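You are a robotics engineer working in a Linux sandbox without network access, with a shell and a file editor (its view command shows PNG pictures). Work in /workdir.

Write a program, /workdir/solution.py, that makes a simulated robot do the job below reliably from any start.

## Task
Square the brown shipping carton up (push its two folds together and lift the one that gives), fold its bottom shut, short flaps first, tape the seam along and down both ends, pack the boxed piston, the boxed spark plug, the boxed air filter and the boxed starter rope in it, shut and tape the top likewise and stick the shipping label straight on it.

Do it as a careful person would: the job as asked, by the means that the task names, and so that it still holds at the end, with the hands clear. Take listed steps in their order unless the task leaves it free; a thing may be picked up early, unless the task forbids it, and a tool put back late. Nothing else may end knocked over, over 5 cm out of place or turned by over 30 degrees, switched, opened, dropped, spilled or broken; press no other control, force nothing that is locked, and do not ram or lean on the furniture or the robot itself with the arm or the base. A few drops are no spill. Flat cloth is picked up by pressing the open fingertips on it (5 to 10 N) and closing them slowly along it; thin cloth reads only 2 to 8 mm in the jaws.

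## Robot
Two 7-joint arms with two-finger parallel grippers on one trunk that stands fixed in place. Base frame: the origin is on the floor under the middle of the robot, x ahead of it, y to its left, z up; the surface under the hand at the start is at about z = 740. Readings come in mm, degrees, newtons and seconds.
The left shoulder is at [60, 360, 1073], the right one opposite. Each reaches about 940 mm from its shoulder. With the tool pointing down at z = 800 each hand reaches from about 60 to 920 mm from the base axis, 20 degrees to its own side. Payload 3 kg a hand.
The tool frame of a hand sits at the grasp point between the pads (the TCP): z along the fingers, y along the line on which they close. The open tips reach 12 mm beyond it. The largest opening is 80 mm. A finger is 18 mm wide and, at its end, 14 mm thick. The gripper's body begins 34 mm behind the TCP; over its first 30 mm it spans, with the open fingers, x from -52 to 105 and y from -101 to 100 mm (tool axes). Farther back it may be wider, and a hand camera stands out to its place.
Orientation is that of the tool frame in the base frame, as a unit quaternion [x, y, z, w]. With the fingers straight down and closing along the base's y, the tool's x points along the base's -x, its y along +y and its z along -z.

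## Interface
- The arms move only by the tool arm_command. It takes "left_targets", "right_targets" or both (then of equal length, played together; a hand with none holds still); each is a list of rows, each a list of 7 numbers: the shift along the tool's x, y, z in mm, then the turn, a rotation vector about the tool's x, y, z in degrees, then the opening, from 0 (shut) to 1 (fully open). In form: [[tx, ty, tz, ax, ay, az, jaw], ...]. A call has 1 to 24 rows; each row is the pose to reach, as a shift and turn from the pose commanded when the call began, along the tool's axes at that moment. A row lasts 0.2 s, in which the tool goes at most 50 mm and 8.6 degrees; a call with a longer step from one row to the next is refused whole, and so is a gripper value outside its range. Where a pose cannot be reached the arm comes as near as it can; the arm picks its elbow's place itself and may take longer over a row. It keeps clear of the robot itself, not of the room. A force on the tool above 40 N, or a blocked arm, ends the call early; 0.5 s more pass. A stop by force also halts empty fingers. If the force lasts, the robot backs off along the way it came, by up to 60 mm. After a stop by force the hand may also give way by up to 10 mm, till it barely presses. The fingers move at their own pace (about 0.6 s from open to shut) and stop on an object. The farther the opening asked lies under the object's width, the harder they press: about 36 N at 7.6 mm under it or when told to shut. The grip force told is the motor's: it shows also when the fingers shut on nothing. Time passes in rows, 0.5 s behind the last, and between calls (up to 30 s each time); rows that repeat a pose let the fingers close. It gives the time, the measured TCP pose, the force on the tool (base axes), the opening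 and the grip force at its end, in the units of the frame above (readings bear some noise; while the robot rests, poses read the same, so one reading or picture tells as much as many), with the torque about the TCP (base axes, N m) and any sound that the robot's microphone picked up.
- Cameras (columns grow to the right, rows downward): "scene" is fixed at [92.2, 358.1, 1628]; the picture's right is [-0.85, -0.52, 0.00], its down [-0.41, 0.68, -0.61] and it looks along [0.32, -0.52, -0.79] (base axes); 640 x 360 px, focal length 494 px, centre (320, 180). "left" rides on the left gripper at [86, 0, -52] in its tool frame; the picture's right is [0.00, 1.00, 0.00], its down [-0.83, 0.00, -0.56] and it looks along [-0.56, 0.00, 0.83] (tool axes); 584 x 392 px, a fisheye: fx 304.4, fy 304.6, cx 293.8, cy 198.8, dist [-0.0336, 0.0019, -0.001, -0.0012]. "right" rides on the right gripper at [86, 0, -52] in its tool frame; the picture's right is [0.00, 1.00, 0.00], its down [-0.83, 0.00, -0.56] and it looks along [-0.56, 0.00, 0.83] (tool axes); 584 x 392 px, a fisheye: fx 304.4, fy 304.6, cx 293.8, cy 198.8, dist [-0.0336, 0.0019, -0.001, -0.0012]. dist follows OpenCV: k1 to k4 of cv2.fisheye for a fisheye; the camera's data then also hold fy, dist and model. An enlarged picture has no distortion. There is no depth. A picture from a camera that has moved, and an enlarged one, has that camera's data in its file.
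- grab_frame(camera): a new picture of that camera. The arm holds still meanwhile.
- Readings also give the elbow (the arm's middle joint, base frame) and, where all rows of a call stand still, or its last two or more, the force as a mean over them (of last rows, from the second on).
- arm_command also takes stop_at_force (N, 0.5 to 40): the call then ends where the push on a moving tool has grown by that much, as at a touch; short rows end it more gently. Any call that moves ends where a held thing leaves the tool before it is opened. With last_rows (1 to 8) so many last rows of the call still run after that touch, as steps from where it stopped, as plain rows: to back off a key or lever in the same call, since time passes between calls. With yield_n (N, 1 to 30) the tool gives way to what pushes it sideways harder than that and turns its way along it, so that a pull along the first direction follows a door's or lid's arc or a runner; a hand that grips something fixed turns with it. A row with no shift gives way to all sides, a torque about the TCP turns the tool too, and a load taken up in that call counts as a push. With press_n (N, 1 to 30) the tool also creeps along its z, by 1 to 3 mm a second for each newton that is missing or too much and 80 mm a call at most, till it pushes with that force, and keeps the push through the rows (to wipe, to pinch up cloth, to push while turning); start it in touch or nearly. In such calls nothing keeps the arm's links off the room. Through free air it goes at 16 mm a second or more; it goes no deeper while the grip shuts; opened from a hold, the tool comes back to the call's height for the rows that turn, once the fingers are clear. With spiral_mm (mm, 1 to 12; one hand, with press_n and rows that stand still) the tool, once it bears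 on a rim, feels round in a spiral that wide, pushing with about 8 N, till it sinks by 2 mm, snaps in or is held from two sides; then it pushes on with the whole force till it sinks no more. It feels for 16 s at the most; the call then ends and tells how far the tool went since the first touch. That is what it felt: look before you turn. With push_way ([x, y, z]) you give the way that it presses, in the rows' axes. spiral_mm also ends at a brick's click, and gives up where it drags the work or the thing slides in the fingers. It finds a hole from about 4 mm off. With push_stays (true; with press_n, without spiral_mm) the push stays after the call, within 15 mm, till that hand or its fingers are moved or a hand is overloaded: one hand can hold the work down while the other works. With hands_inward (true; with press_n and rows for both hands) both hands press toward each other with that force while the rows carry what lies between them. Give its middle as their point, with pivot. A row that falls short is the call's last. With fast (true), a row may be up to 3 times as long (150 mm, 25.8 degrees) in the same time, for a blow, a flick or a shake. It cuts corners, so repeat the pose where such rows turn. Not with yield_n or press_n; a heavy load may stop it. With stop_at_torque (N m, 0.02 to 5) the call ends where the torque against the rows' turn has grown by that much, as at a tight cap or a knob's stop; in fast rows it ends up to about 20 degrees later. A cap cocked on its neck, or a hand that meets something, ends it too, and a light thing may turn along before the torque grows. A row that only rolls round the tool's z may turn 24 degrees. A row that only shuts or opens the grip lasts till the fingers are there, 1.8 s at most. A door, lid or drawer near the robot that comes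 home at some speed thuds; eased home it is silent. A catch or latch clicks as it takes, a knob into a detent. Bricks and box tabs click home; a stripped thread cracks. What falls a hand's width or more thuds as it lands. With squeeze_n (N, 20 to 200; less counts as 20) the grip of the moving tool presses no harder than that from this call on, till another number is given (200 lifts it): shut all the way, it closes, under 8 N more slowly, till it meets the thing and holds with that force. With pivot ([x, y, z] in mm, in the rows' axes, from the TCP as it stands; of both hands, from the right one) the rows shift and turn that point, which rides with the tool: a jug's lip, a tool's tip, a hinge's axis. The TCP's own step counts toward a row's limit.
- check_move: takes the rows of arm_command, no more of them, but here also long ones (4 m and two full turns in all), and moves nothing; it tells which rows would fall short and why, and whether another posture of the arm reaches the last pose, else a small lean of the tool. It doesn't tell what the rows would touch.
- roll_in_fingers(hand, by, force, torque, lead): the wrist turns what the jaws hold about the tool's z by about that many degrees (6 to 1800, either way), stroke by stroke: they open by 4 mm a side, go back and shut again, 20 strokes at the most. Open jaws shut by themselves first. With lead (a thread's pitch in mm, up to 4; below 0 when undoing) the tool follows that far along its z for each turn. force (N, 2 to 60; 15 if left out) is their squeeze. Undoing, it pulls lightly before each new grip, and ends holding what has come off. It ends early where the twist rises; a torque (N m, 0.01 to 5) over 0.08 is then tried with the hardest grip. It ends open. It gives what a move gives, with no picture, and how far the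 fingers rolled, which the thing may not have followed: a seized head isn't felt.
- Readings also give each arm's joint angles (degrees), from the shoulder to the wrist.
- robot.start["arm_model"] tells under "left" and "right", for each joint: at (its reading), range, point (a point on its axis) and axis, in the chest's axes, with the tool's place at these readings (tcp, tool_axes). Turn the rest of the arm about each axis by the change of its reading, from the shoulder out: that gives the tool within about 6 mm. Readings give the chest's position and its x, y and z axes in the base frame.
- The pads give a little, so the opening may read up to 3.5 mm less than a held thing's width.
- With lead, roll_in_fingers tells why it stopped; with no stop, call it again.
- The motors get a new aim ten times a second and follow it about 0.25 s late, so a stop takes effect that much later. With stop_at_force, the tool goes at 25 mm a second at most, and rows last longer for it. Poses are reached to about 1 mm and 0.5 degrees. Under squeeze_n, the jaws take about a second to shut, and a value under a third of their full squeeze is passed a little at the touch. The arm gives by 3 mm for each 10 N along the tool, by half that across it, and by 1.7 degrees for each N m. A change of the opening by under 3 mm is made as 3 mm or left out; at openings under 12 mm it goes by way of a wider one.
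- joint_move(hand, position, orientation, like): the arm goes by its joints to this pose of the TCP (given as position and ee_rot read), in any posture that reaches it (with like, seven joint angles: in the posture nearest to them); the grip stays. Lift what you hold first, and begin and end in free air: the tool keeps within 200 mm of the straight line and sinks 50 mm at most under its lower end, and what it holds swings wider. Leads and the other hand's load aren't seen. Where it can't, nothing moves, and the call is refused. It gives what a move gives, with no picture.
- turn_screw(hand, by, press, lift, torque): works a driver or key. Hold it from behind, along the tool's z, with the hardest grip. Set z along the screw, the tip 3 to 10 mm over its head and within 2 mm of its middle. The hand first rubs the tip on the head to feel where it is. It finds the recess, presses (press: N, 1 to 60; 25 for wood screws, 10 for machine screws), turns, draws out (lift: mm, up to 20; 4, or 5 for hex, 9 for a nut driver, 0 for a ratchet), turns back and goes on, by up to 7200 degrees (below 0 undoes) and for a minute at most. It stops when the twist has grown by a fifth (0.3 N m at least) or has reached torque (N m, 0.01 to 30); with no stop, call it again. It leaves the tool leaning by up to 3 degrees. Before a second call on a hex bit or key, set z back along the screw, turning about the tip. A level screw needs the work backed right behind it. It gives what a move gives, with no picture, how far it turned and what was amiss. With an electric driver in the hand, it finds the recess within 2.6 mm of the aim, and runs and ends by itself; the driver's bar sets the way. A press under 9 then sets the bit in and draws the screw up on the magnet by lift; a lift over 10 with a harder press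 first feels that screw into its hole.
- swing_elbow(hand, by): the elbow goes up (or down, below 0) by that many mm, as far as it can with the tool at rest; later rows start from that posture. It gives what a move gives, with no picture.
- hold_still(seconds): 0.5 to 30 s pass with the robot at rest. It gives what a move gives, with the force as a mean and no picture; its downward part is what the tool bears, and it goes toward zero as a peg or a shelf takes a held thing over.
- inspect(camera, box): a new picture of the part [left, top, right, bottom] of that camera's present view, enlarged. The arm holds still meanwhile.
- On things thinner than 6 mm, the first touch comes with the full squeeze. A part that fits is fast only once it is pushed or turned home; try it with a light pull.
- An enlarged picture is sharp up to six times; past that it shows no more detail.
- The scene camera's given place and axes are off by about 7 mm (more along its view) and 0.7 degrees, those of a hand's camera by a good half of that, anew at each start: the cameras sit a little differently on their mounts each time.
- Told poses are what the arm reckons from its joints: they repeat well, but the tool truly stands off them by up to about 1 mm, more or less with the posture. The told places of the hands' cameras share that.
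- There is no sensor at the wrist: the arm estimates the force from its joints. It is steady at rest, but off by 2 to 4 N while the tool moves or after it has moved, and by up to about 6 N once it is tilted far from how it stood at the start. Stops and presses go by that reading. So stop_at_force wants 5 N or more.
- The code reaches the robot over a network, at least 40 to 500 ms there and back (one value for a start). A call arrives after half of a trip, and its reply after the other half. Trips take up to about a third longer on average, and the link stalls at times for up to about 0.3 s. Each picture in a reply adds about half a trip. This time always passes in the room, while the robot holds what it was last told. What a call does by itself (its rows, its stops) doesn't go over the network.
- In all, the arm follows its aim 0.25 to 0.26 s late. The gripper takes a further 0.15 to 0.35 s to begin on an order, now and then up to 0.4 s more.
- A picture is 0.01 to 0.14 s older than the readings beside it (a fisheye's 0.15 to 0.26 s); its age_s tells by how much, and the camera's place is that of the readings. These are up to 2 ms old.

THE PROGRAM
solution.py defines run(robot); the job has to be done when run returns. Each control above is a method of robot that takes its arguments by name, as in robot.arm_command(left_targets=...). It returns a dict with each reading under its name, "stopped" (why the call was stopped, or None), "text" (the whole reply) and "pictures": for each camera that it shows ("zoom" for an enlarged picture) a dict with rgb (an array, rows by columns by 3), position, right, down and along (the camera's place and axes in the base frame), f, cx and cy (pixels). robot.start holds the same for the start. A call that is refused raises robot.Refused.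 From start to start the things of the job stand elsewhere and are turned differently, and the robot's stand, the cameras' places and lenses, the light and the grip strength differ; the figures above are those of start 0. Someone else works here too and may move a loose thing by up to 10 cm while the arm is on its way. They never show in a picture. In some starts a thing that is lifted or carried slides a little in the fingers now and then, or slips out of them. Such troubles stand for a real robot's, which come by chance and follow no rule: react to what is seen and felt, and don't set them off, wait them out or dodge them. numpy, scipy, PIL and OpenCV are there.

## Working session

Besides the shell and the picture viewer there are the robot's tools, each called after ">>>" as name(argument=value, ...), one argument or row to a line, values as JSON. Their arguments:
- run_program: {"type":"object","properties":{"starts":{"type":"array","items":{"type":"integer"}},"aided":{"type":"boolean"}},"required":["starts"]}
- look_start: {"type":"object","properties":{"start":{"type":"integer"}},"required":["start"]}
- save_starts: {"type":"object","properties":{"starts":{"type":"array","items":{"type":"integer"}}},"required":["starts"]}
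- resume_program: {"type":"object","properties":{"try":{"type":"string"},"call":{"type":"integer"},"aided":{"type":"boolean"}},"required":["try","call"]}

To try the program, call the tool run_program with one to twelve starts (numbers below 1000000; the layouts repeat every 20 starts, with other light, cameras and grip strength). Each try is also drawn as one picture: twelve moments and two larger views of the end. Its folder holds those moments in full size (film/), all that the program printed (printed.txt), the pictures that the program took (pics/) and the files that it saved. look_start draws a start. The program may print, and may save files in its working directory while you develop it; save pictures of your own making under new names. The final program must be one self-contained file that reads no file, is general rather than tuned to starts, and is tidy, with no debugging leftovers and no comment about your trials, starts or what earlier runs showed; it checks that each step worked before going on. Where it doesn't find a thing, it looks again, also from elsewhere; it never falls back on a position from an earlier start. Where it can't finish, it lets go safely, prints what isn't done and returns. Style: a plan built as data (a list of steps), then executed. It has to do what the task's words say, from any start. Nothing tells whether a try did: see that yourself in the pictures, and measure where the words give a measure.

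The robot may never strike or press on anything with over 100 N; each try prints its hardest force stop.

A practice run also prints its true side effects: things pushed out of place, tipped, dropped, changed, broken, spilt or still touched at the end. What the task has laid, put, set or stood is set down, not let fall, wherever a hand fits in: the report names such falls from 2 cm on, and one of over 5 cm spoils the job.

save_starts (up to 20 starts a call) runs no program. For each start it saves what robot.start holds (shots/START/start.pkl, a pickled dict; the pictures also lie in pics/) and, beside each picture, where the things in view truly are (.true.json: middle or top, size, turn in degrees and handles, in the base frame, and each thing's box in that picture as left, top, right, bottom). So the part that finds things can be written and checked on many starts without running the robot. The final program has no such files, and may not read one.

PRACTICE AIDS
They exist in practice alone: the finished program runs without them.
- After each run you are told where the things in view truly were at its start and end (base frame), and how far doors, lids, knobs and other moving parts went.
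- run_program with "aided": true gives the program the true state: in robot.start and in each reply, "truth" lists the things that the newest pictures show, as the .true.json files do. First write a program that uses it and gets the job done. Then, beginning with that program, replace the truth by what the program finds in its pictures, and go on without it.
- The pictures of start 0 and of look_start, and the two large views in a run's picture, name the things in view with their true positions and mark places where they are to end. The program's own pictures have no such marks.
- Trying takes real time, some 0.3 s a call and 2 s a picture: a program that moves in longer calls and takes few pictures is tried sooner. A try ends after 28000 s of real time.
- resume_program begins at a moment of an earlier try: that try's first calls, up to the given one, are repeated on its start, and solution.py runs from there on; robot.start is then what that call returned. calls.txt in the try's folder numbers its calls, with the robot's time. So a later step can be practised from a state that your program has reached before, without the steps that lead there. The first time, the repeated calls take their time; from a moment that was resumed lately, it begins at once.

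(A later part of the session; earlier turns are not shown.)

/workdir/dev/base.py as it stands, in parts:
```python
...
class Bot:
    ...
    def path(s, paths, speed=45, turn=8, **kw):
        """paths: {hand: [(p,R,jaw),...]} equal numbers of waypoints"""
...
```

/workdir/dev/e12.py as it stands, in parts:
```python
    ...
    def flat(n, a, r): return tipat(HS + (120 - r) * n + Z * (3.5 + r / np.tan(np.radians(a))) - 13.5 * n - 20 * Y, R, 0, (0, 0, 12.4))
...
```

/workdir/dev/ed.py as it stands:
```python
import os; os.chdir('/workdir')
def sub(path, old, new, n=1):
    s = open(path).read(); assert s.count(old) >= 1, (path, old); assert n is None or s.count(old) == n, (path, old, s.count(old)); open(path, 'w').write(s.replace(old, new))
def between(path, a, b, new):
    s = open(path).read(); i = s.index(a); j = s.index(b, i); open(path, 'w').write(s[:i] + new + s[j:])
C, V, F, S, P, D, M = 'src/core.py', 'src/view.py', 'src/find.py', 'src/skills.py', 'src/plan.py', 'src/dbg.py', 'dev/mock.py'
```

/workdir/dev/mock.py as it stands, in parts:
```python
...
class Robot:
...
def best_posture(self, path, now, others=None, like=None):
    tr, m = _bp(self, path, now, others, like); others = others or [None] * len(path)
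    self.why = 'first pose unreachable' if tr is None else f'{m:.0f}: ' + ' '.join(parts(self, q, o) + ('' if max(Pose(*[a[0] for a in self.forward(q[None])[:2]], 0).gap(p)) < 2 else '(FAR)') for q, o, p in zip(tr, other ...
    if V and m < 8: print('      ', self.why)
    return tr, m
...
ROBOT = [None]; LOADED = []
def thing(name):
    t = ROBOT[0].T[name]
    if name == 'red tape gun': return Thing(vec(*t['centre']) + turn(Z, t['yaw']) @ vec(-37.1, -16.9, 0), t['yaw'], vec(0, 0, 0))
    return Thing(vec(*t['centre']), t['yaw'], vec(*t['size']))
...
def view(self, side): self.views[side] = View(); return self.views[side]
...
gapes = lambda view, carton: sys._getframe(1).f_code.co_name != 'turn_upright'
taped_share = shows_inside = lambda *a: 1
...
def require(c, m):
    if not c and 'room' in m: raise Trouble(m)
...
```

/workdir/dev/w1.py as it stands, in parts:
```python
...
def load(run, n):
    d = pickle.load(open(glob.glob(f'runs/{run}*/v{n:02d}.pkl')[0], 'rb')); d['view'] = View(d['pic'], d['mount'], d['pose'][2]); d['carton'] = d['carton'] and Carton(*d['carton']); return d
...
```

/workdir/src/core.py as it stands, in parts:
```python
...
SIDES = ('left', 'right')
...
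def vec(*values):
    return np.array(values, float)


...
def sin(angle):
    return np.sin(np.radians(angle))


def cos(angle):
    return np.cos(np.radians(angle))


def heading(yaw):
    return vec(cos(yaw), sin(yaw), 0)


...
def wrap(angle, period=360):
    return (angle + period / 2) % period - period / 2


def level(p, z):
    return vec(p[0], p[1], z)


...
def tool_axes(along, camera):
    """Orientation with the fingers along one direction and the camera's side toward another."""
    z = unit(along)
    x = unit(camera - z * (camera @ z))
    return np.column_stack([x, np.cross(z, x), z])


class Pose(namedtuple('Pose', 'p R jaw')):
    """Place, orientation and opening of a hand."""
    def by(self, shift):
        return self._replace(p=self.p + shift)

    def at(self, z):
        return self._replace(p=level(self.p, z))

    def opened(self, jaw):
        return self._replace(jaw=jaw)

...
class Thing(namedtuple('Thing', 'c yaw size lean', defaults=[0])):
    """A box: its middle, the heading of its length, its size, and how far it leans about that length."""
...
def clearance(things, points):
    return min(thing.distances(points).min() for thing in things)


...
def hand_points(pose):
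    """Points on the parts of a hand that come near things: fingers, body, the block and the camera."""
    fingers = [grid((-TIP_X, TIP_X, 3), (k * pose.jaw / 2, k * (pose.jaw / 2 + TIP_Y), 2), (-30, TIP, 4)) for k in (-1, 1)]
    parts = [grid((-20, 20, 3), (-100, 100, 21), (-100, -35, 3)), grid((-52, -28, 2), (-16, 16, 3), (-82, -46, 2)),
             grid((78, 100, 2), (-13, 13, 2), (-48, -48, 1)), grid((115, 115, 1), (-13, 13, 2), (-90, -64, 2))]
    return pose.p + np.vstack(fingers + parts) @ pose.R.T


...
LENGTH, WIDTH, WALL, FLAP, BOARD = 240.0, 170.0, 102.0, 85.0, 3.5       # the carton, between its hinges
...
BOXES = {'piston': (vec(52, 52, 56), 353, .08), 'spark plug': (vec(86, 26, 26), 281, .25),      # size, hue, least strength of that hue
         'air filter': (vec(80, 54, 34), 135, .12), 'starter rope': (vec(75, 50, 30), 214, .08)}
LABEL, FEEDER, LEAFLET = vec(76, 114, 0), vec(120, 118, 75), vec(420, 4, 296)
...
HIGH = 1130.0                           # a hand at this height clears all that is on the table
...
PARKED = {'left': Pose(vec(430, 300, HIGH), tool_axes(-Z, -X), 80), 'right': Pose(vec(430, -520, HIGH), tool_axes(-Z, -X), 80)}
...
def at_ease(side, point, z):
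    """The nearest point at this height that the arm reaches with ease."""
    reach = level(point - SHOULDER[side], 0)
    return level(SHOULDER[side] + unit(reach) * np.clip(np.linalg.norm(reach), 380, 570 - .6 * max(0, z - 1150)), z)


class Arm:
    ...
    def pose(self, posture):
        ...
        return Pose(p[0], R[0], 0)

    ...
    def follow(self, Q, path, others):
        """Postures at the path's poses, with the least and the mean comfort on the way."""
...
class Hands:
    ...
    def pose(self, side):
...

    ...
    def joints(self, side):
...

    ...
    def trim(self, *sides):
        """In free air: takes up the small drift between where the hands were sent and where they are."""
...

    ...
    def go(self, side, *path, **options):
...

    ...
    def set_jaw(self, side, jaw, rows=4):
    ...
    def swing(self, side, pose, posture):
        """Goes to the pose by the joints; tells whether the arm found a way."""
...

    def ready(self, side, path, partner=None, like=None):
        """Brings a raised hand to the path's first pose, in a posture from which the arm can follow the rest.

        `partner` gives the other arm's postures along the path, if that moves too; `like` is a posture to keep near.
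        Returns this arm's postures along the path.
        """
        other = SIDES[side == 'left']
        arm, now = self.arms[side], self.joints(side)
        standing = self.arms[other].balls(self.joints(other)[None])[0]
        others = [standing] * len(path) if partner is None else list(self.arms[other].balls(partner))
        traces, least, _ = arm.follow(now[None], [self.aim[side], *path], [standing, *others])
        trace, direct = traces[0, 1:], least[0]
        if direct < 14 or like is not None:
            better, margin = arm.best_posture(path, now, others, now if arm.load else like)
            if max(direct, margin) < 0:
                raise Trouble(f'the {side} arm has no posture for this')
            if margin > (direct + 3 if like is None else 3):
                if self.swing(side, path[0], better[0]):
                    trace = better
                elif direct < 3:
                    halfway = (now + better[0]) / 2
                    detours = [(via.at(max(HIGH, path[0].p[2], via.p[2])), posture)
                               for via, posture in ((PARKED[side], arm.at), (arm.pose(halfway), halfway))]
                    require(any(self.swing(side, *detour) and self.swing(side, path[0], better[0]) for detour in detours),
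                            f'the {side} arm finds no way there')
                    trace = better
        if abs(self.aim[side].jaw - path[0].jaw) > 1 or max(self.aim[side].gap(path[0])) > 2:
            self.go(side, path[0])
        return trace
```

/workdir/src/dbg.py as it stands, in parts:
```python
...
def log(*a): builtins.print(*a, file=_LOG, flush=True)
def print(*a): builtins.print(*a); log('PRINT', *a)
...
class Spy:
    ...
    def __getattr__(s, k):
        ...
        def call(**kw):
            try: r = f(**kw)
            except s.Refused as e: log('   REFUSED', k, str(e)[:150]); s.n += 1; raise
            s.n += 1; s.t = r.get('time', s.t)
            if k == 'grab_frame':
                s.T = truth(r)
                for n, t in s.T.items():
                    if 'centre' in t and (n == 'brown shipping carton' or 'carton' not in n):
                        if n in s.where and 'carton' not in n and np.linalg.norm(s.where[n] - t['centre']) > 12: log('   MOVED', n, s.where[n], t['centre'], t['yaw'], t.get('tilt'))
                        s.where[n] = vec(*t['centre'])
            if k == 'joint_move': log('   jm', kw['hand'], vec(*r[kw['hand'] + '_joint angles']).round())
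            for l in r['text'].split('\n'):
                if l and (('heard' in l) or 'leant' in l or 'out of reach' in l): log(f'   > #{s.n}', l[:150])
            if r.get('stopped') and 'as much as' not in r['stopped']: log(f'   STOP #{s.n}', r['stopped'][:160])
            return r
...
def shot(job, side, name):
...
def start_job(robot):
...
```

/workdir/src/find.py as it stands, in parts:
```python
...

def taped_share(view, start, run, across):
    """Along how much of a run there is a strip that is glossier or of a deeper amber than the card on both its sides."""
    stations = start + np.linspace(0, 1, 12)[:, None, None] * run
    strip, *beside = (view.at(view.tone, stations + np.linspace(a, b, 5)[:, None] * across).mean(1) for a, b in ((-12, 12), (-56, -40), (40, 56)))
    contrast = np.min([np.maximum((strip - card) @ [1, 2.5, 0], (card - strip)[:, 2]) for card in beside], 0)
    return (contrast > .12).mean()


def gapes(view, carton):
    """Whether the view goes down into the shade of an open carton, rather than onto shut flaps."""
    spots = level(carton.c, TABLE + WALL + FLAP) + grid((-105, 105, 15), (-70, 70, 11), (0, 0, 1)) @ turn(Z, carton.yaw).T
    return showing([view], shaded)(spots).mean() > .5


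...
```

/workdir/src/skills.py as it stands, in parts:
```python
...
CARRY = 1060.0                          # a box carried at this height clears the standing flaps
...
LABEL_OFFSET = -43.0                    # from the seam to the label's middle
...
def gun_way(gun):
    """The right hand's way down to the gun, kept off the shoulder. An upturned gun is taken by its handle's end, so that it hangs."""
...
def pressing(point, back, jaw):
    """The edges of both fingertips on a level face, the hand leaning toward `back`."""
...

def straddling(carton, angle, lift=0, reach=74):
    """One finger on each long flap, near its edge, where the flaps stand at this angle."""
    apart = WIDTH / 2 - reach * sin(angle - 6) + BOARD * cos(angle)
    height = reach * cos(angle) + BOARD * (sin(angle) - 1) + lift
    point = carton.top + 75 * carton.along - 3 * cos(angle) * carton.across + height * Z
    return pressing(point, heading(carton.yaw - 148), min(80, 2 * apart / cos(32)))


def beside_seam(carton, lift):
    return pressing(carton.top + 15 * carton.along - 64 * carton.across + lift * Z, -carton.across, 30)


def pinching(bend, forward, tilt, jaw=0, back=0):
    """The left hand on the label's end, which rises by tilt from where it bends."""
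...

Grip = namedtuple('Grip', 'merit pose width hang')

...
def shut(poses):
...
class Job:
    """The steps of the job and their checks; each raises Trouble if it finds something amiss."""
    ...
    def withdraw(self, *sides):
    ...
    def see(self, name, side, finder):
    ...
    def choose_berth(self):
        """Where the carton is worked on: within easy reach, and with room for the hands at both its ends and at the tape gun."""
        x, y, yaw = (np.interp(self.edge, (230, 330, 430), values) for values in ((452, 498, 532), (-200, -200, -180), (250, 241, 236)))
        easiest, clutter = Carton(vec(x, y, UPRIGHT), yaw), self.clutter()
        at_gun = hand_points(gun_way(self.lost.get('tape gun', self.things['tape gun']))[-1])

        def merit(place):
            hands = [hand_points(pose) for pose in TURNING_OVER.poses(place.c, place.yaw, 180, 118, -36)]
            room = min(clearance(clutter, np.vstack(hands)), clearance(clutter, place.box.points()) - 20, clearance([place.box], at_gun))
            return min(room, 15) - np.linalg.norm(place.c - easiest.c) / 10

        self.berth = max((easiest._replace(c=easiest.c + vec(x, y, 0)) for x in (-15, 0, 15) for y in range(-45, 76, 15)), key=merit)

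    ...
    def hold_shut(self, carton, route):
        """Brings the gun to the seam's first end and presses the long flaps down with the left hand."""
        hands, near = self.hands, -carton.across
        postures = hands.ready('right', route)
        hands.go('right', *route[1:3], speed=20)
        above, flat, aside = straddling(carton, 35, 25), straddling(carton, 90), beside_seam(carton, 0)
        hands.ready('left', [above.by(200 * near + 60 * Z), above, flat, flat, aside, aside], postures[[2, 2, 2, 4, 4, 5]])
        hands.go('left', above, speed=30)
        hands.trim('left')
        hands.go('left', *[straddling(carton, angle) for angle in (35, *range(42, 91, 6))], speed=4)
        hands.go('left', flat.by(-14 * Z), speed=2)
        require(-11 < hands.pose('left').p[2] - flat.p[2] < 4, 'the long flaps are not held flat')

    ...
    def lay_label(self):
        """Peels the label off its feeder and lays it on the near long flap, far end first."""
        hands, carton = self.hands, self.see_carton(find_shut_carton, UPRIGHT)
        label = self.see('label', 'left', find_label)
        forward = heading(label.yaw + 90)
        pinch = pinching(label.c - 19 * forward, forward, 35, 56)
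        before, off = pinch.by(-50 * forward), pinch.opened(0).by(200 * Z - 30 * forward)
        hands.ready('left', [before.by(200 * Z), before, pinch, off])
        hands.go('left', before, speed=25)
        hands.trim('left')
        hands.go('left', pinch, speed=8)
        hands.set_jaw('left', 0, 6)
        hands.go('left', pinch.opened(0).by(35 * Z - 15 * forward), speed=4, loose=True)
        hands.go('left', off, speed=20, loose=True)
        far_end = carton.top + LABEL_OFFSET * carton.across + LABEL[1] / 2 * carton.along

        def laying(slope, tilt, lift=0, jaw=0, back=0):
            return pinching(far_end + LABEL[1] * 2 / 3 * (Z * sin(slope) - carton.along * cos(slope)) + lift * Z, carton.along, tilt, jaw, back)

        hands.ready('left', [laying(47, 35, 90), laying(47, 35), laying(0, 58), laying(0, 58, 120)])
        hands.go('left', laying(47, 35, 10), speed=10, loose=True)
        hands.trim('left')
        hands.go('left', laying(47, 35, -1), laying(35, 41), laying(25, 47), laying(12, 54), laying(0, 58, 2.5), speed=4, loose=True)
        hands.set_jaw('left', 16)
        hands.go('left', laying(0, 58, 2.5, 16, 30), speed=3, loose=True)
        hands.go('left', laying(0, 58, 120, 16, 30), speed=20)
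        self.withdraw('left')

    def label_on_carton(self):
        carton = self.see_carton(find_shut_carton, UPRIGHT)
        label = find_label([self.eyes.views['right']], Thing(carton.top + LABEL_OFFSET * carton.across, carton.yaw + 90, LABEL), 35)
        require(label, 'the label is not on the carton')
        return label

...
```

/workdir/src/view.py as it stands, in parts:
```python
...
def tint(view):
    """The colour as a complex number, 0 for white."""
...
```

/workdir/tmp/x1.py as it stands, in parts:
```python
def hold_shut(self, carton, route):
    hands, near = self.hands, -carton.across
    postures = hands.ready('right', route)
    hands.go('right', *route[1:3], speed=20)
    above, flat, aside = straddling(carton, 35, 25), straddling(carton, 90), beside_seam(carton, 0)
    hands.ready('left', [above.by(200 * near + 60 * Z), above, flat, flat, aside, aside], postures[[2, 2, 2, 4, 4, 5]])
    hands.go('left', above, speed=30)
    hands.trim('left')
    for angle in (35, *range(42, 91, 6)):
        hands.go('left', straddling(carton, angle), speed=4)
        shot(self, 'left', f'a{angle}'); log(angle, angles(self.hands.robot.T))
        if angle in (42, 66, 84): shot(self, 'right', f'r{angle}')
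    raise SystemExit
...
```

>>> run_program(
  starts=[9],
  aided=true,
)

```text
start 9: the program ran to its end; ended at 145 s after 43 calls; force stops 0; side effects: none; picture: runs/078_start9/film.png
truly, at the start (base frame, mm): brown shipping carton middle [602.0, -99.0, 742.0], turned -119.0 degrees; boxed piston middle [660.0, 317.0, 768.0], turned 73.0 degrees; brown shipping carton inside top [563.0, -77.0, 828.0], turned -119.0 degrees; boxed spark plug middle [414.0, 133.0, 753.0], turned -86.0 degrees; boxed air filter middle [653.0, 166.0, 757.0], turned -174.0 degrees; boxed starter rope middle [535.0, 155.0, 755.0], turned 61.0 degrees; shipping label middle [796.0, 69.0, 815.0], turned -52.0 degrees; brown shipping carton back wall middle [520.0, -247.0, 752.0], turned to 178.0 degrees (shut 90.0, open 0.0); brown shipping carton back top flap middle [603.0, -293.0, 752.0], turned to 0.0 degrees (shut 90.0, open 0.0); brown shipping carton left bottom flap middle [541.0, -24.0, 749.0], turned to 0.0 degrees (shut 90.0, open 0.0); brown shipping carton left wall middle [619.0, -68.0, 749.0], turned to 2.0 degrees (shut 90.0, open 0.0); brown shipping carton back bottom flap middle [438.0, -202.0, 752.0], turned to 0.0 degrees (shut 90.0, open 0.0); brown shipping carton front top flap middle [685.0, -144.0, 742.0], turned to 0.0 degrees (shut 90.0, open 0.0); brown shipping carton left top flap middle [698.0, -111.0, 749.0], turned to 0.0 degrees (shut 90.0, open 0.0); brown shipping carton front bottom flap middle [520.0, -53.0, 742.0], turned to 0.0 degrees (shut 90.0, open 0.0); brown shipping carton right bottom flap middle [425.0, -235.0, 745.0], turned to -0.0 degrees (shut 90.0, open 0.0)
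truly, at the end (base frame, mm): brown shipping carton middle [602.0, -99.0, 742.0], turned -119.0 degrees; boxed piston middle [660.0, 317.0, 768.0], turned 73.0 degrees; brown shipping carton inside top [563.0, -77.0, 828.0], turned -119.0 degrees; boxed spark plug middle [414.0, 133.0, 753.0], turned -86.0 degrees; boxed air filter middle [653.0, 166.0, 757.0], turned -174.0 degrees; boxed starter rope middle [535.0, 155.0, 755.0], turned 61.0 degrees; shipping label middle [796.0, 69.0, 815.0], turned -52.0 degrees; label feeder middle [816.0, 85.0, 777.0], turned -52.0 degrees; brown shipping carton left wall middle [619.0, -68.0, 749.0], turned to 2.0 degrees (shut 90.0, open 0.0); brown shipping carton left bottom flap middle [541.0, -24.0, 749.0], turned to 0.0 degrees (shut 90.0, open 0.0); red tape gun middle [594.0, -506.0, 769.0], turned 2.0 degrees; brown shipping carton left top flap middle [698.0, -111.0, 749.0], turned to 0.0 degrees (shut 90.0, open 0.0); brown shipping carton front bottom flap middle [520.0, -53.0, 742.0], turned to 0.0 degrees (shut 90.0, open 0.0); brown shipping carton front top flap middle [685.0, -144.0, 742.0], turned to 0.0 degrees (shut 90.0, open 0.0)
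truly, parts that move: brown shipping carton back wall turns from 90 (shut) to 0 (open) degrees: 178 at the start, 178 to 178 on the way, 178 at the end; brown shipping carton back top flap turns from 90 (shut) to 0 (open) degrees: 0 at the start, 0 to 0 on the way, 0 at the end; brown shipping carton left bottom flap turns from 90 (shut) to 0 (open) degrees: 0 at the start, 0 to 0 on the way, 0 at the end; brown shipping carton left wall turns from 90 (shut) to 0 (open) degrees: 2 at the start, 2 to 2 on the way, 2 at the end; brown shipping carton back bottom flap turns from 90 (shut) to 0 (open) degrees: 0 at the start, 0 to 0 on the way, 0 at the end; brown shipping carton front top flap turns from 90 (shut) to 0 (open) degrees: 0 at the start, 0 to 0 on the way, 0 at the end; brown shipping carton left top flap turns from 90 (shut) to 0 (open) degrees: 0 at the start, 0 to 0 on the way, 0 at the end; brown shipping carton front bottom flap turns from 90 (shut) to 0 (open) degrees: 0 at the start, 0 to 0 on the way, 0 at the end
```

```bash
cd /workdir; grep -E 'RES|cannot|park ref' runs/078*/log.txt | cut -c1-120
```

```text
RES (40, 51, 0, 58, -56, 90, -172) lay [ 491. -143. 1018.] True 4.0
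RES (40, 51, 0, 58, -56, 90, -172) lay high [ 491. -143. 1018.] True 4.2
RES (40, 51, 0, 58, -56, 90, -172) park [ 431.  304. 1129.] True 5.1
RES (40, 51, 0, 58, -56, 90, -172) half [ 550. -109.  957.] True 2.4
RES (40, 51, 0, 58, -56, 90, -172) half high [ 550. -109.  957.] True 2.5
RES (40, 51, 0, 58, -56, 90, -172) third [606. -64. 951.] True 1.8
RES (40, 51, 0, 58, -56, 90, -172) up [ 732.   20. 1023.] True 1.9
RES (17, 11, 2, 120, -90, 34, -167) lay [ 491. -143. 1018.] True 4.8
RES (17, 11, 2, 120, -90, 34, -167) lay high [ 491. -143. 1018.] True 4.6
RES (17, 11, 2, 120, -90, 34, -167) park [ 431.  304. 1129.] True 5.0
RES (17, 11, 2, 120, -90, 34, -167) half [595.  51. 981.] True 2.8
RES (17, 11, 2, 120, -90, 34, -167) half high [595.  51. 981.] True 3.0
RES (17, 11, 2, 120, -90, 34, -167) third [634. 108. 994.] True 2.1
RES (17, 11, 2, 120, -90, 34, -167) up [ 691.  188. 1033.] True 1.2
RES (31, 16, 4, 113, -79, 48, -168) lay [ 491. -143. 1018.] True 4.6
RES (31, 16, 4, 113, -79, 48, -168) lay high [ 491. -143. 1018.] True 4.4
RES (31, 16, 4, 113, -79, 48, -168) park [ 431.  304. 1129.] True 5.0
RES (31, 16, 4, 113, -79, 48, -168) half [539. -22. 969.] True 2.7
RES (31, 16, 4, 113, -79, 48, -168) half high [539. -22. 969.] True 2.7
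RES (31, 16, 4, 113, -79, 48, -168) third [577.  17. 977.] True 2.0
RES (31, 16, 4, 113, -79, 48, -168) up [ 658.   57. 1033.] True 1.1
```

```bash
cd /workdir; cat > tmp/x2.py <<'EOF'
def run(robot):
    job = start_job(robot); hands = job.hands; arm = hands.arms['left']
    hands.aim = {s: hands.pose(s) for s in SIDES}; hands.aim['left'] = hands.aim['left'].opened(0)
    shot(job, 'left', 'l0'); shot(job, 'scene', 's0'); log(hands.robot.T.get('shipping label'), hands.joints('left'), hands.joints('right'), hands.pose('right').p)
    def to(q, z=None):
        q = vec(*q); p = arm.pose(q); r = hands.swing('left', p.at(z) if z else p, q); log('RES', q, z, r); return r
    a, lay = (40,51,0,58,-56,90,-172), (40, 16, 2, 115, 80, 46, -42)
    start = hands.aim['left']
    for name, b, z in (('lay', lay, None), ('park', (10,-33,-1,142,-1,71,10), None), ('half high', (vec(*a) + lay) / 2, 1130), ('third', (2 * vec(*a) + lay) / 3, 1030), ('up', a, 1130), ('up', a, 1040)):
        if to(b, z):
            if not to(a): log('no way back'); hands.go('left', start)
    for dz in (50, 100):
        hands.go('left', start.by(dz * Z), loose=True); log('raised', dz)
        if to(lay): break
    shot(job, 'left', 'l1')
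EOF
src/mk 076_start509 20 -x tmp/x2.py; sed -n 515,527p runs/076_start509/calls.txt
```

```text
resume 076_start509 505
ok 1788 lines
515 1210.6 s arm_command
516 1213.1 s arm_command
517 1215.3 s arm_command
518 1218.3 s arm_command
519 1221.1 s arm_command
520 1223.8 s arm_command
521 1227.5 s arm_command
522 1228.8 s arm_command
523 1231.8 s arm_command
524 1237.6 s joint_move
525 1239.6 s arm_command
526 1242.3 s arm_command
527 1243.6 s hold_still
```

```bash
cd /workdir; sed -i "s/str(e)\[:150\]); s.n += 1; raise/str(e)[:150]); raise/" src/dbg.py; grep -n REFUSED src/dbg.py | cut -c1-140
```

```text
31:            except s.Refused as e: log('   REFUSED', k, str(e)[:150]); raise
```

>>> resume_program(
  try="076_start509",
  call=520,
  aided=true,
)

```text
start 509: the program ran to its end; ended at 1240 s after 16 calls; force stops 0; side effects: parcel label is still touched; picture: runs/079_start509/film.png
truly, at the start (base frame, mm): brown shipping carton middle [602.0, -99.0, 742.0], turned -119.0 degrees; boxed piston middle [660.0, 317.0, 768.0], turned 73.0 degrees; brown shipping carton inside top [563.0, -77.0, 828.0], turned -119.0 degrees; boxed spark plug middle [414.0, 133.0, 753.0], turned -86.0 degrees; boxed air filter middle [653.0, 166.0, 757.0], turned -174.0 degrees; boxed starter rope middle [535.0, 155.0, 755.0], turned 61.0 degrees; shipping label middle [796.0, 69.0, 815.0], turned -52.0 degrees; brown shipping carton back bottom flap middle [438.0, -202.0, 752.0], turned to 0.0 degrees (shut 90.0, open 0.0); brown shipping carton back wall middle [520.0, -247.0, 752.0], turned to 178.0 degrees (shut 90.0, open 0.0); brown shipping carton right bottom flap middle [425.0, -235.0, 745.0], turned to -0.0 degrees (shut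 90.0, open 0.0); brown shipping carton front bottom flap middle [520.0, -53.0, 742.0], turned to 0.0 degrees (shut 90.0, open 0.0); brown shipping carton back top flap middle [603.0, -293.0, 752.0], turned to 0.0 degrees (shut 90.0, open 0.0); brown shipping carton left bottom flap middle [541.0, -24.0, 749.0], turned to 0.0 degrees (shut 90.0, open 0.0); brown shipping carton left wall middle [619.0, -68.0, 749.0], turned to 2.0 degrees (shut 90.0, open 0.0); brown shipping carton front top flap middle [685.0, -144.0, 742.0], turned to 0.0 degrees (shut 90.0, open 0.0); brown shipping carton left top flap middle [698.0, -111.0, 749.0], turned to 0.0 degrees (shut 90.0, open 0.0)
truly, at the end (base frame, mm): brown shipping carton middle [589.0, -232.0, 792.0], turned -125.0 degrees; shipping label middle [762.0, 42.0, 1090.0], turned -52.0 degrees; brown shipping carton left top flap middle [562.0, -120.0, 839.0], turned to 90.0 degrees (shut 90.0, open 0.0); label feeder middle [816.0, 85.0, 777.0], turned -52.0 degrees; brown shipping carton left wall middle [586.0, -84.0, 792.0], turned to 88.9 degrees (shut 90.0, open 0.0); brown shipping carton right top flap middle [471.0, -249.0, 839.0], turned to 90.0 degrees (shut 90.0, open 0.0); brown shipping carton front top flap middle [553.0, -208.0, 843.0], turned to 90.2 degrees (shut 90.0, open 0.0); red tape gun middle [597.0, -507.0, 769.0], turned 1.0 degrees; brown shipping carton right wall middle [447.0, -284.0, 792.0], turned to 88.9 degrees (shut 90.0, open 0.0); brown shipping carton back top flap middle [480.0, -161.0, 843.0], turned to 90.3 degrees (shut 90.0, open 0.0)
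truly, parts that move: brown shipping carton back bottom flap turns from 90 (shut) to 0 (open) degrees: 0 at the start, -1.5 to 90.3 on the way, 90 at the end; brown shipping carton back wall turns from 90 (shut) to 0 (open) degrees: 178 at the start, 45 to 178 on the way, 91.1 at the end; brown shipping carton right bottom flap turns from 90 (shut) to 0 (open) degrees: -0 at the start, -0 to 154.6 on the way, 89.8 at the end; brown shipping carton front bottom flap turns from 90 (shut) to 0 (open) degrees: 0 at the start, -1.9 to 90.3 on the way, 90 at the end; brown shipping carton back top flap turns from 90 (shut) to 0 (open) degrees: 0 at the start, -2.5 to 90.3 on the way, 90.3 at the end; brown shipping carton left bottom flap turns from 90 (shut) to 0 (open) degrees: 0 at the start, -0.2 to 153.9 on the way, 89.8 at the end; brown shipping carton left wall turns from 90 (shut) to 0 (open) degrees: 2 at the start, 2 to 135 on the way, 88.9 at the end; brown shipping carton front top flap turns from 90 (shut) to 0 (open) degrees: 0 at the start, -3.5 to 90.3 on the way, 90.2 at the end
```

```bash
cd /workdir; cut -c1-400 runs/079*/log.txt; cd runs/079*; python3 /workdir/tmp/mont.py /workdir/tmp/a.png 2 1 l0.png s0.png
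```

```text
{'name': 'shipping label', 'centre': [762.0, 43.0, 991.0], 'size': [76.0, 114.0, 0.0], 'yaw': -52.0, 'tilt': 48, 'foot_top_z': [951.0, 1031.0]} [  39.8   50.7    0.3   57.5  -55.6   89.6 -172. ] [ -7.8 -28.5 -13.4 137.6  -6.6  70.4 -17.5] [ 430.6 -519.4 1129.9]
   REFUSED joint_move it found no way there; nothing moved
RES [ 40.  16.   2. 115.  80.  46. -42.] None False
   REFUSED joint_move it found no way there; nothing moved
RES [ 10. -33.  -1. 142.  -1.  71.  10.] None False
   REFUSED joint_move it found no way there; nothing moved
RES [  40.    33.5    1.    86.5   12.    68.  -107. ] 1130 False
   jm left [  45.   36.   -6.   71.   -6.   84. -132.]
RES [  40.    39.3    0.7   77.   -10.7   75.3 -128.7] 1030 True
   jm left [  40.   51.   -1.   58.  -56.   90. -172.]
RES [  40.   51.    0.   58.  -56.   90. -172.] None True
   jm left [  41.   49.   -1.   47.  -56.   97. -182.]
RES [  40.   51.    0.   58.  -56.   90. -172.] 1130 True
   jm left [  40.   51.   -1.   58.  -56.   90. -172.]
RES [  40.   51.    0.   58.  -56.   90. -172.] None True
   jm left [  41.   50.   -1.   57.  -55.   91. -173.]
RES [  40.   51.    0.   58.  -56.   90. -172.] 1040 True
   jm left [  40.   51.   -1.   58.  -56.   90. -172.]
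RES [  40.   51.    0.   58.  -56.   90. -172.] None True
  . #12 run+12 | l z1078 d[-0.2 -0.4 -0.5] F[ 0.9 -3.2  0.5] w0.3 g31 T[-1.  9. -1.] | ql [41,49,-1,53,-55,93,-176]
raised 50
   REFUSED joint_move it found no way there; nothing moved
RES [ 40.  16.   2. 115.  80.  46. -42.] None False
  . #14 run+12 | l z1128 d[ 0.1 -0.1 -0.2] F[ 0.6 -1.   1. ] w0.3 g31 T[-13.  19.  -5.] | ql [41,50,-1,47,-55,97,-182]
raised 100
   REFUSED joint_move it found no way there; nothing moved
RES [ 40.  16.   2. 115.  80.  46. -42.] None False
   MOVED shipping label [762.  43. 991.] [762.0, 42.0, 1090.0] -52.0 47
```

```bash
cd /workdir; cat > tmp/e1.py <<'EOF'
exec(open('/workdir/dev/ed.py').read())
between(F, 'def taped_share(view', 'def gapes(', '''def taped_share(view, start, run, across):
    """Along how much of a run there is a strip that is glossier than the card on both its sides, or of another tint."""
    stations = start + np.linspace(0, 1, 12)[:, None, None] * run
    strip, *beside = (view.at(view.tone, stations + np.linspace(a, b, 5)[:, None] * across).mean(1) for a, b in ((-12, 12), (-56, -40), (40, 56)))
    contrast = np.linalg.norm(np.maximum(strip - np.array(beside), [0, -np.inf, -np.inf]) * [1, 2, 1], axis=-1).min(0)
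    return (contrast > .09).mean()


''')
between(S, 'def straddling(', 'def beside_seam(', '''def straddling(carton, angle, lift=0):
    """One finger on each long flap where they stand at this angle; the fingers follow the edges till the flaps are too flat to jam."""
    apart = np.clip(WIDTH / 2 + 8 - FLAP * sin(angle), 18, 34)
    point = carton.top + 75 * carton.along + (FLAP * cos(angle) + BOARD * (sin(angle) - 1) + lift) * Z
    return pressing(point, heading(carton.yaw - 148), 2 * apart / cos(32))


''')
sub(S, "above, flat, aside = straddling(carton, 35, 25)", "above, flat, aside = straddling(carton, 36, 18)")
sub(S, "for angle in (35, *range(42, 91, 6))], speed=4)", "for angle in range(36, 91, 3)], speed=4.5)\n        require(hands.pose('left').p[2] - flat.p[2] < 10, 'the long flaps are jammed')")
sub(S, '''Grip = namedtuple('Grip',''', '''def label_way(label):
    """The left hand's way to the end of the label that stands out from its feeder."""
    forward = heading(label.yaw + 90)
    pinch = pinching(label.c - 19 * forward, forward, 35, 56)
    return [pinch.by(200 * Z - 25 * forward), pinch.by(-25 * forward), pinch]


def laying(carton, slope, tilt, lift=0, jaw=0, back=0):
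    """The left hand on the label whose far end lies on the near long flap, while the rest of it rises at this slope."""
    far_end = carton.top + LABEL_OFFSET * carton.across + LABEL[1] / 2 * carton.along
    return pinching(far_end + LABEL[1] * 2 / 3 * (Z * sin(slope) - carton.along * cos(slope)) + lift * Z, carton.along, tilt, jaw, back)


Grip = namedtuple('Grip',''')
between(S, "        label = self.see('label', 'left', find_label)\n", "    def label_on_carton(", '''        label = self.see('label', 'left', find_label)
        (above, before, pinch), lay = label_way(label), partial(laying, carton)
        midway = pinching(level(label.c + carton.c, 2 * CARRY) / 2, heading(label.yaw + 90 + wrap(carton.yaw - label.yaw - 90) / 2), VIA)
        carried = [above.opened(0), midway, lay(47, 35, 90)]
        hands.ready('left', [above, before, pinch, *carried, lay(47, 35), lay(0, 58), lay(0, 58, 120)])
        hands.go('left', before.by(40 * Z), speed=25)
        hands.trim('left')
        hands.go('left', before, pinch, speed=8)
        hands.set_jaw('left', 0, 6)
        hands.go('left', before.opened(0).by(50 * Z), speed=4, loose=True)
        hands.go('left', *carried, speed=20, spin=5, loose=True)
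        hands.go('left', lay(47, 35, 10), speed=10, loose=True)
        hands.trim('left')
        hands.go('left', lay(47, 35, -1), lay(35, 41), lay(25, 47), lay(12, 54), lay(0, 58, 2.5), speed=4, loose=True)
        hands.set_jaw('left', 16)
        hands.go('left', lay(0, 58, 2.5, 16, 30), speed=3, loose=True)
        hands.go('left', lay(0, 58, 120, 16, 30), speed=20)
        self.withdraw('left')

''')
sub(S, "and at the tape gun.\"\"\"", "and at the gun and the label.\"\"\"")
sub(S, "        at_gun = hand_points(gun_way(self.lost.get('tape gun', self.things['tape gun']))[-1])\n", "        gun, label = self.lost.get('tape gun', self.things['tape gun']), self.things['label']\n        fetching = np.vstack([hand_points(gun_way(gun)[-1]), hand_points(label_way(label)[1])])\n")
sub(S, "clearance([place.box], at_gun))", "clearance([place.box], fetching))")
EOF
python3 tmp/e1.py; cat > tmp/q.py <<'EOF'
import sys; sys.argv = sys.argv[:1]
exec(open('/workdir/dev/mock.py').read())
for n in range(20):
    robot = ROBOT[0] = Robot(n); robot.edge = robot.T['red tape gun']['centre'][0] - 214; lf = json.load(open(f'/workdir/tmp/leaf{n}.json')); robot.leaf = Thing(vec(*lf[:3]), lf[3], LEAFLET, -27)
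    job = Job(robot); robot.hands = job.hands; job.edge = robot.edge
    job.things = {k: thing('boxed ' + k) for k in BOXES}; job.things.update({'tape gun': thing('red tape gun'), 'label': thing('shipping label')._replace(size=LABEL), 'leaflet': robot.leaf})
    job.choose_berth(); b0 = job.berth.c[:2]
    for k in BOXES: job.things.pop(k)
    carton, label, arm = job.berth._replace(yaw=job.berth.yaw - 4), job.things['label'], job.hands.arms['left']; arm.obstacles = [robot.leaf]
    (above, before, pinch), lay = label_way(label), partial(laying, carton); out = []
    for VIA, z in ((35, 1060), (55, 1060), (70, 1060), (85, 1060), (55, 1000)):
        midway = pinching(level(label.c + carton.c, 2 * z) / 2, heading(label.yaw + 90 + wrap(carton.yaw - label.yaw - 90) / 2), VIA)
        out.append(round(arm.best_posture([above, before, pinch, above, midway, lay(47, 35, 90), lay(47, 35), lay(0, 58), lay(0, 58, 120)], arm.at)[1]))
    print(n, robot.edge, b0, label.c[:2], round(label.yaw + 90), 'room', round(clearance([carton.box], hand_points(before))), out, round(arm.best_posture([above, before, pinch, above], arm.at)[1]))
EOF
python3 tmp/q.py
```

```text
0 280.0 [ 475. -200.] [646. 185.] -9 room 123 [-18, -32, -32, -32, -25] 27
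1 280.0 [ 475. -200.] [659. 170.] -16 room 125 [-18, -25, -40, -40, -24] 22
2 230.0 [ 452. -200.] [567. 167.] -7 room 91 [-29, -28, -27, -27, -36] 22
3 330.0 [ 498. -200.] [633. 238.] 3 room 141 [-23, -22, -22, -22, -39] 30
4 380.0 [ 515. -190.] [710.  98.] -4 room 42 [-28, -19, -19, -19, -19] 37
5 280.0 [ 475. -200.] [657. 142.] 36 room 58 [-37, -83, -83, -83, -83] 36
6 330.0 [ 498. -200.] [703. 159.] 4 room 105 [-30, -21, -21, -21, -21] 37
7 430.0 [ 532. -180.] [770. 200.] 0 room 138 [-26, -14, -14, -14, -14] 32
8 280.0 [ 475. -200.] [654. 141.] 31 room 60 [-37, -83, -83, -83, -83] 39
9 380.0 [ 515. -190.] [796.  69.] 38 room 42 [-48, -105, -105, -105, -105] 19
10 330.0 [ 498. -200.] [736.  58.] 0 room 39 [-26, -25, -25, -25, -25] 35
11 330.0 [ 498. -155.] [665. 265.] -10 room 152 [-15, -23, -25, -26, -23] 21
12 380.0 [ 515. -190.] [733. 150.] 13 room 94 [-31, -30, -25, -24, -28] 39
13 380.0 [ 515. -190.] [720. 150.] 0 room 88 [-28, -15, -15, -15, -15] 38
14 380.0 [ 515. -190.] [741. 195.] 26 room 118 [-48, -105, -105, -105, -105] 39
15 380.0 [ 515. -190.] [760. 175.] 16 room 124 [-29, -25, -25, -25, -25] 38
16 280.0 [ 475. -200.] [686.  93.] 24 room 41 [-37, -83, -83, -83, -83] 34
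17 380.0 [ 515. -190.] [706. 104.] -12 room 49 [-23, -22, -22, -22, -22] 29
18 380.0 [ 515. -190.] [752. 130.] -5 room 92 [-27, -13, -12, -12, -13] 32
19 380.0 [ 515. -190.] [676. 149.] -15 room 80 [-16, -25, -26, -26, -24] 23
```

```bash
cd /workdir; cat > tmp/q2.py <<'EOF'
src = open('/workdir/tmp/q.py').read().replace('for n in range(20)', 'for n in (4, 8)').split("    for VIA, z in")[0] + '''
    for VIA, z in ((35, 1060), (70, 1060)):
        midway = pinching(level(label.c + carton.c, 2 * z) / 2, heading(label.yaw + 90 + wrap(carton.yaw - label.yaw - 90) / 2), VIA)
        tr, m = arm.best_posture([above, before, pinch, above, midway, lay(47, 35, 90), lay(47, 35), lay(0, 58), lay(0, 58, 120)], arm.at); print(arm.why); print(tr[3:8])
print(arm.low, arm.high)
'''
exec(src)
EOF
python3 tmp/q2.py
```

```text
-28: mast=-25 mast=-24 elbz=-19 mast=-25 mast=-28 mast=-21 mast=-22 mast=-26 mast=-25 q0=[109.  99. -94. 122.  86.  41.  88.]
[[109.  99. -94. 122.  86.  41.  88.]
 [114.  85. -99. 126. 130.  63.  12.]
 [107.  78. -93. 118. 133. 107. -28.]
 [106.  82. -84. 118. 139. 104. -33.]
 [111.  93. -88. 116. 131.  93. -34.]]
-19: mast=-17 mast=-19 mast=-16 mast=-16 sing=29 mast=41 mast=38 mast=27 mast=34 q0=[108.  58. -81. 129.  29.   9. 119.]
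[[108.  58. -81. 129.  29.   9. 119.]
 [ 93.  18. -59. 112.  10.  32.  60.]
 [ 61.  18. -21. 114.  85.  53. -43.]
 [ 59.  28. -19. 113.  94.  54. -53.]
 [ 67.  31. -23. 113.  81.  35. -48.]]
-37: wall=42 wall=46 wall=46 wall=42 sing=10 sing=-29 sing=-23 sing=-26 sing=-37 q0=[  -4.   23.   51.  111.  -73.   87. -154.]
[[  -4.   23.   51.  111.  -73.   87. -154.]
 [ -19.    0.   53.  127. -107.   13. -168.]
 [  -8.   54.   67.   92. -178.  -26. -169.]
 [  -7.   64.   64.   93. -182.  -20. -174.]
 [  15.   47.   40.   90. -185.  -23. -161.]]
-83: wall=23 wall=37 wall=34 wall=24 q7=-20 q7=-83 q7=-83 q7=-76 q7=-81 q0=[ -16.   32.   67.  111.  -81.   97. -152.]
[[ -16.   32.   67.  111.  -80.   96. -152.]
 [ -35.   41.   93.  113.  -72.   70. -229.]
 [ -30.   83.   84.  122.  -80.   25. -292.]
 [ -27.   88.   75.  119.  -88.   18. -292.]
 [ -23.   75.   72.  118.  -93.   31. -285.]]
[-164.  -99. -164.    6. -164.  -33. -209.] [164.  99. 164. 174. 164. 179. 119.]
```

```bash
cd /workdir; cat > tmp/q2.py <<'EOF'
src = open('/workdir/tmp/q.py').read().replace('for n in range(20)', 'for n in (4, 8)').split("    for VIA, z in")[0] + '''
    tr0, m0 = arm.best_posture([above, before, pinch, above], arm.at); rest = [lay(47, 35, 90), lay(47, 35), lay(0, 58), lay(0, 58, 120)]
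    tr1, m1 = arm.best_posture(rest, tr0[-1]); print(tr0[-1], tr1[0], m1)
    for k in (0, .25, .5, .75, 1): p = arm.pose(tr0[-1] + k * (tr1[0] - tr0[-1])); print('  ', p.p, (p.R[:, 2] * 100), p.R[:, 0] * 100)
    for VIA, z in ((35, 1060), (85, 1060)):
        midway = pinching(level(label.c + carton.c, 2 * z) / 2, heading(label.yaw + 90 + wrap(carton.yaw - label.yaw - 90) / 2), VIA)
        print(midway.p, midway.R[:, 2] * 100, midway.R[:, 0] * 100)
        tr, least, _ = arm.follow(tr0[-1:], [above, midway, *rest], [None] * 6); print(least, tr[0][:3])
'''
exec(src)
EOF
python3 tmp/q2.py
```

```text
[  31.    9.   -0.  122.  -86.   41. -166.] [ 43.  17.  -1. 114.  81.  48. -42.] 24.61921547615273
   [ 638.   99. 1034.] [ 79.  29. -54.] [ 21. -96. -20.]
   [597.  71. 995.] [ 45.  27. -85.] [ 86. -39.  33.]
   [546.  13. 970.] [   8.   -2. -100.] [78. 62.  5.]
   [504. -66. 976.] [-17. -44. -88.] [-13.  90. -43.]
   [ 490. -144. 1011.] [-17. -83. -54.] [-93.  32. -20.]
[ 597.  -23. 1079.] [ 64. -55. -54.] [-73. -65. -20.]
[-49.] [[  31.    9.   -0.  122.  -86.   41. -166.]
 [   1.   16.   33.  104. -166.   -7. -128.]
 [  -5.   69.   77.   75. -199.  -42. -163.]]
[ 607.  -45. 1094.] [ 34.   7. -94.] [-84. -43. -34.]
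[-194.] [[  31.    9.   -0.  122.  -86.   41. -166.]
 [  26.   16.   15.   98.  -25.   56. -281.]
 [ -12.   30.   60.  117.   56.   29. -393.]]
[  41.   15.   -0.  112.  -60.   75. -158.] [ 67.  13. -19. 121.  93.  41. -44.] 21.437306001610665
   [ 595.  101. 1034.] [ 48.  69. -54.] [ 72. -66. -20.]
   [502.  34. 967.] [  8.  42. -91.] [100.  -8.   5.]
   [439. -55. 958.] [-23.  -6. -97.] [ 69.  70. -20.]
   [ 424. -128.  984.] [-28. -54. -79.] [-24.  84. -49.]
   [ 444. -158. 1011.] [ -7. -84. -54.] [-96.  20. -20.]
[ 542.  -14. 1079.] [ 79. -29. -54.] [-45. -87. -20.]
[-148.] [[  41.   15.   -0.  112.  -60.   75. -158.]
 [  37.    0.   -3.  127. -107.   13. -168.]
 [  -6.   22.   60.  122. -283.   22.  -42.]]
[ 559.  -31. 1094.] [ 30.  19. -94.] [-63. -70. -34.]
[-211.] [[  41.   15.   -0.  112.  -60.   75. -158.]
 [  34.   11.   10.  103.  -25.   63. -259.]
 [  10.   16.   41.  121.   84.   29. -403.]]
```

```bash
cd /workdir; cat > tmp/q2.py <<'EOF'
src = open('/workdir/tmp/q.py').read().split("    for VIA, z in")[0] + '''
    for off, z in ((0, 1060), (15, 1060), (30, 1060), (15, 1010)):
        midway = Pose(level((label.c + carton.c) / 2, z), tool_axes(-Z, heading(label.yaw + off + (carton.yaw - 90 - label.yaw) % 360 / 2)), 0)
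        out.append(round(arm.best_posture([above, before, pinch, above, midway, lay(47, 35, 90), lay(47, 35), lay(0, 58), lay(0, 58, 120)], arm.at)[1]))
    print(n, out, arm.why[:100])
'''
exec(src)
EOF
python3 tmp/q2.py
```

```text
0 [21, 22, 21, 21] 21: wall=26 sing=28 sing=26 wall=24 mast=42 sing=38 mast=32 mast=21 sing=24 q0=[  59.   -9.  -37.  1
1 [21, 21, 21, 21] 21: sing=23 q5=27 sing=24 sing=23 mast=43 sing=37 mast=33 sing=21 sing=23 q0=[  56.   -5.  -37.  138
2 [9, 9, 8, 8] 8: wall=16 q4=28 q4=32 wall=16 wall=46 sing=27 sing=29 sing=8 sing=13 q0=[  40.  -17.   -8.  152.  -
3 [24, 23, 23, 23] 23: wall=26 q4=36 sing=34 wall=26 wall=46 sing=42 sing=42 sing=23 sing=28 q0=[  45.  -10.  -22.  144
4 [23, 23, 22, 22] 22: sing=36 sing=35 sing=34 sing=36 wall=46 sing=43 sing=41 sing=22 sing=29 q0=[  41.    9.  -11.  1
5 [22, 21, 22, 22] 22: mast=36 mast=33 mast=36 mast=36 mast=39 sing=38 mast=32 sing=22 sing=23 q0=[  68.   21.  -30.  1
6 [22, 22, 23, 22] 22: sing=39 sing=33 sing=32 sing=39 wall=46 sing=41 sing=41 sing=22 sing=27 q0=[  50.    7.  -23.  1
7 [22, 22, 24, 23] 23: sing=30 sing=32 sing=31 sing=30 wall=46 sing=45 sing=42 sing=23 sing=32 q0=[  25.   12.   -7.  1
8 [22, 22, 21, 22] 22: mast=38 mast=31 mast=35 mast=38 mast=39 sing=38 mast=32 sing=22 sing=23 q0=[  69.   17.  -31.  1
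9 [-176, -243, -321, -205] -205: q7=39 elbz=19 elbz=16 q7=39 wall=46 wall=46 sing=45 sing=26 sing=31 q0=[  23.   57.   35.   53
10 [23, 23, 23, 22] 22: q7=39 sing=31 sing=30 q7=39 wall=46 sing=41 sing=41 sing=22 sing=27 q0=[  55.   18.  -23.  112. 
11 [21, 21, 21, 21] 21: sing=21 q5=21 q5=22 wall=21 wall=46 sing=45 mast=43 sing=26 sing=29 q0=[  41.   -8.  -32.  141. 
12 [24, 24, 24, 23] 23: q7=42 sing=41 sing=40 q7=42 wall=46 sing=44 sing=42 sing=23 sing=30 q0=[  44.   15.  -14.  115. 
13 [23, 23, 23, 22] 22: sing=36 sing=35 sing=34 sing=36 wall=46 sing=43 sing=41 sing=22 sing=29 q0=[  37.    8.  -12.  1
14 [24, 24, 24, 24] 24: q7=43 wall=46 wall=46 q7=43 wall=46 sing=44 sing=43 sing=24 sing=30 q0=[  43.   19.  -15.  109. 
15 [24, 24, 24, 23] 23: q7=41 sing=40 sing=39 q7=41 wall=46 sing=44 sing=43 sing=23 sing=30 q0=[  42.   18.  -16.  111. 
16 [21, 22, 22, 21] 21: mast=35 mast=31 mast=34 mast=35 mast=38 sing=37 mast=33 sing=21 sing=23 q0=[  68.   22.  -30.  1
17 [22, 22, 22, 22] 22: sing=27 sing=31 sing=30 sing=27 wall=46 sing=43 sing=41 sing=22 sing=29 q0=[  37.    7.  -12.  1
18 [23, 23, 23, 22] 22: sing=30 sing=30 sing=28 sing=30 wall=46 sing=43 sing=41 sing=22 sing=29 q0=[  37.   12.  -14.  1
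19 [23, 22, 22, 22] 22: sing=23 sing=32 sing=30 sing=23 wall=46 sing=43 sing=41 sing=22 sing=29 q0=[  32.   -1.  -12.  1
```

```bash
cd /workdir; cat > tmp/e1.py <<'EOF'
exec(open('/workdir/dev/ed.py').read())
between(S, "        midway = pinching(level(label.c", "        hands.ready('left', [above, before, pinch", '''        swivel = heading(label.yaw + (carton.yaw - 90 - label.yaw) % 360 / 2)        # the wrist has to go the long way round
        carried = shut([above, above._replace(p=at_ease('left', above.p, CARRY)),
                        Pose(at_ease('left', (label.c + carton.c) / 2, CARRY), tool_axes(-Z, swivel), 0), lay(47, 35, 90)])
''')
between(C, "                if self.swing(side, path[0], better[0]):\n", "        if abs(self.aim[side].jaw - path[0].jaw) > 1", '''                if self.swing(side, path[0], better[0]):
                    trace = better
                elif direct < 3:
                    trace = self.detour(side, path, better, [standing, *others])
''')
sub(C, "    def ready(self, side, path, partner=None, like=None):", '''    def detour(self, side, path, postures, others):
        """Reaches the first of the postures where the arm finds no way by itself: along its joints' line, or by way of its parking place."""
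        arm, start, now = self.arms[side], self.aim[side], self.joints(side)
        vias = [arm.pose(now + k * (postures[0] - now)) for k in (.25, .5, .75)]
        vias = [via.at(max(via.p[2], min(start.p[2], path[0].p[2]))).opened(start.jaw) for via in vias]
        traces, least, _ = arm.follow(now[None], [start, *vias, *path], others[:1] * 3 + others)
        if least[0] > 3:
            self.go(side, *vias, speed=30)
            return traces[0, 4:]
        require(self.swing(side, PARKED[side].at(max(HIGH, path[0].p[2])), arm.at) and self.swing(side, path[0], postures[0]),
                f'the {side} arm finds no way there')
        return postures

    def ready(self, side, path, partner=None, like=None):''')
EOF
python3 tmp/e1.py; cat > tmp/q2.py <<'EOF'
src = open('/workdir/tmp/q.py').read().replace('for n in range(20)', 'for n in (2, 9, 8, 14, 19)').split("    for VIA, z in")[0] + '''
    swivel = heading(label.yaw + (carton.yaw - 90 - label.yaw) % 360 / 2)
    carried = shut([above, above._replace(p=at_ease('left', above.p, CARRY)), Pose(at_ease('left', (label.c + carton.c) / 2, CARRY), tool_axes(-Z, swivel), 0), lay(47, 35, 90)])
    arm.best_posture([above, before, pinch, *carried, lay(47, 35), lay(0, 58), lay(0, 58, 120)], arm.at)
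    print(n, out, arm.why[:200])
'''
exec(src)
EOF
python3 tmp/q2.py
```

```text
2 [] 9: wall=16 q4=28 q4=32 wall=16 wall=10 wall=46 sing=28 sing=30 sing=9 sing=14 q0=[  40.  -17.   -8.  152.  -93.   41. -161.]
9 [] 19: q7=35 elbz=22 elbz=19 q7=35 wall=46 wall=46 sing=43 sing=42 sing=22 sing=29 q0=[  40.   52.   -2.   54.  -54.   90. -174.]
8 [] 22: mast=40 mast=34 mast=38 mast=40 mast=45 wall=46 sing=38 mast=32 sing=22 sing=23 q0=[  65.   17.  -27.  113.  -54.   70. -161.]
14 [] 26: q7=43 wall=46 wall=46 q7=43 q7=46 wall=46 sing=46 sing=45 sing=26 sing=31 q0=[  43.   19.  -15.  109.  -64.   60. -166.]
19 [] 22: sing=23 q5=33 sing=32 sing=23 sing=22 wall=46 sing=43 sing=41 sing=22 sing=29 q0=[  25.   -1.   -5.  134. -105.   26. -160.]
```

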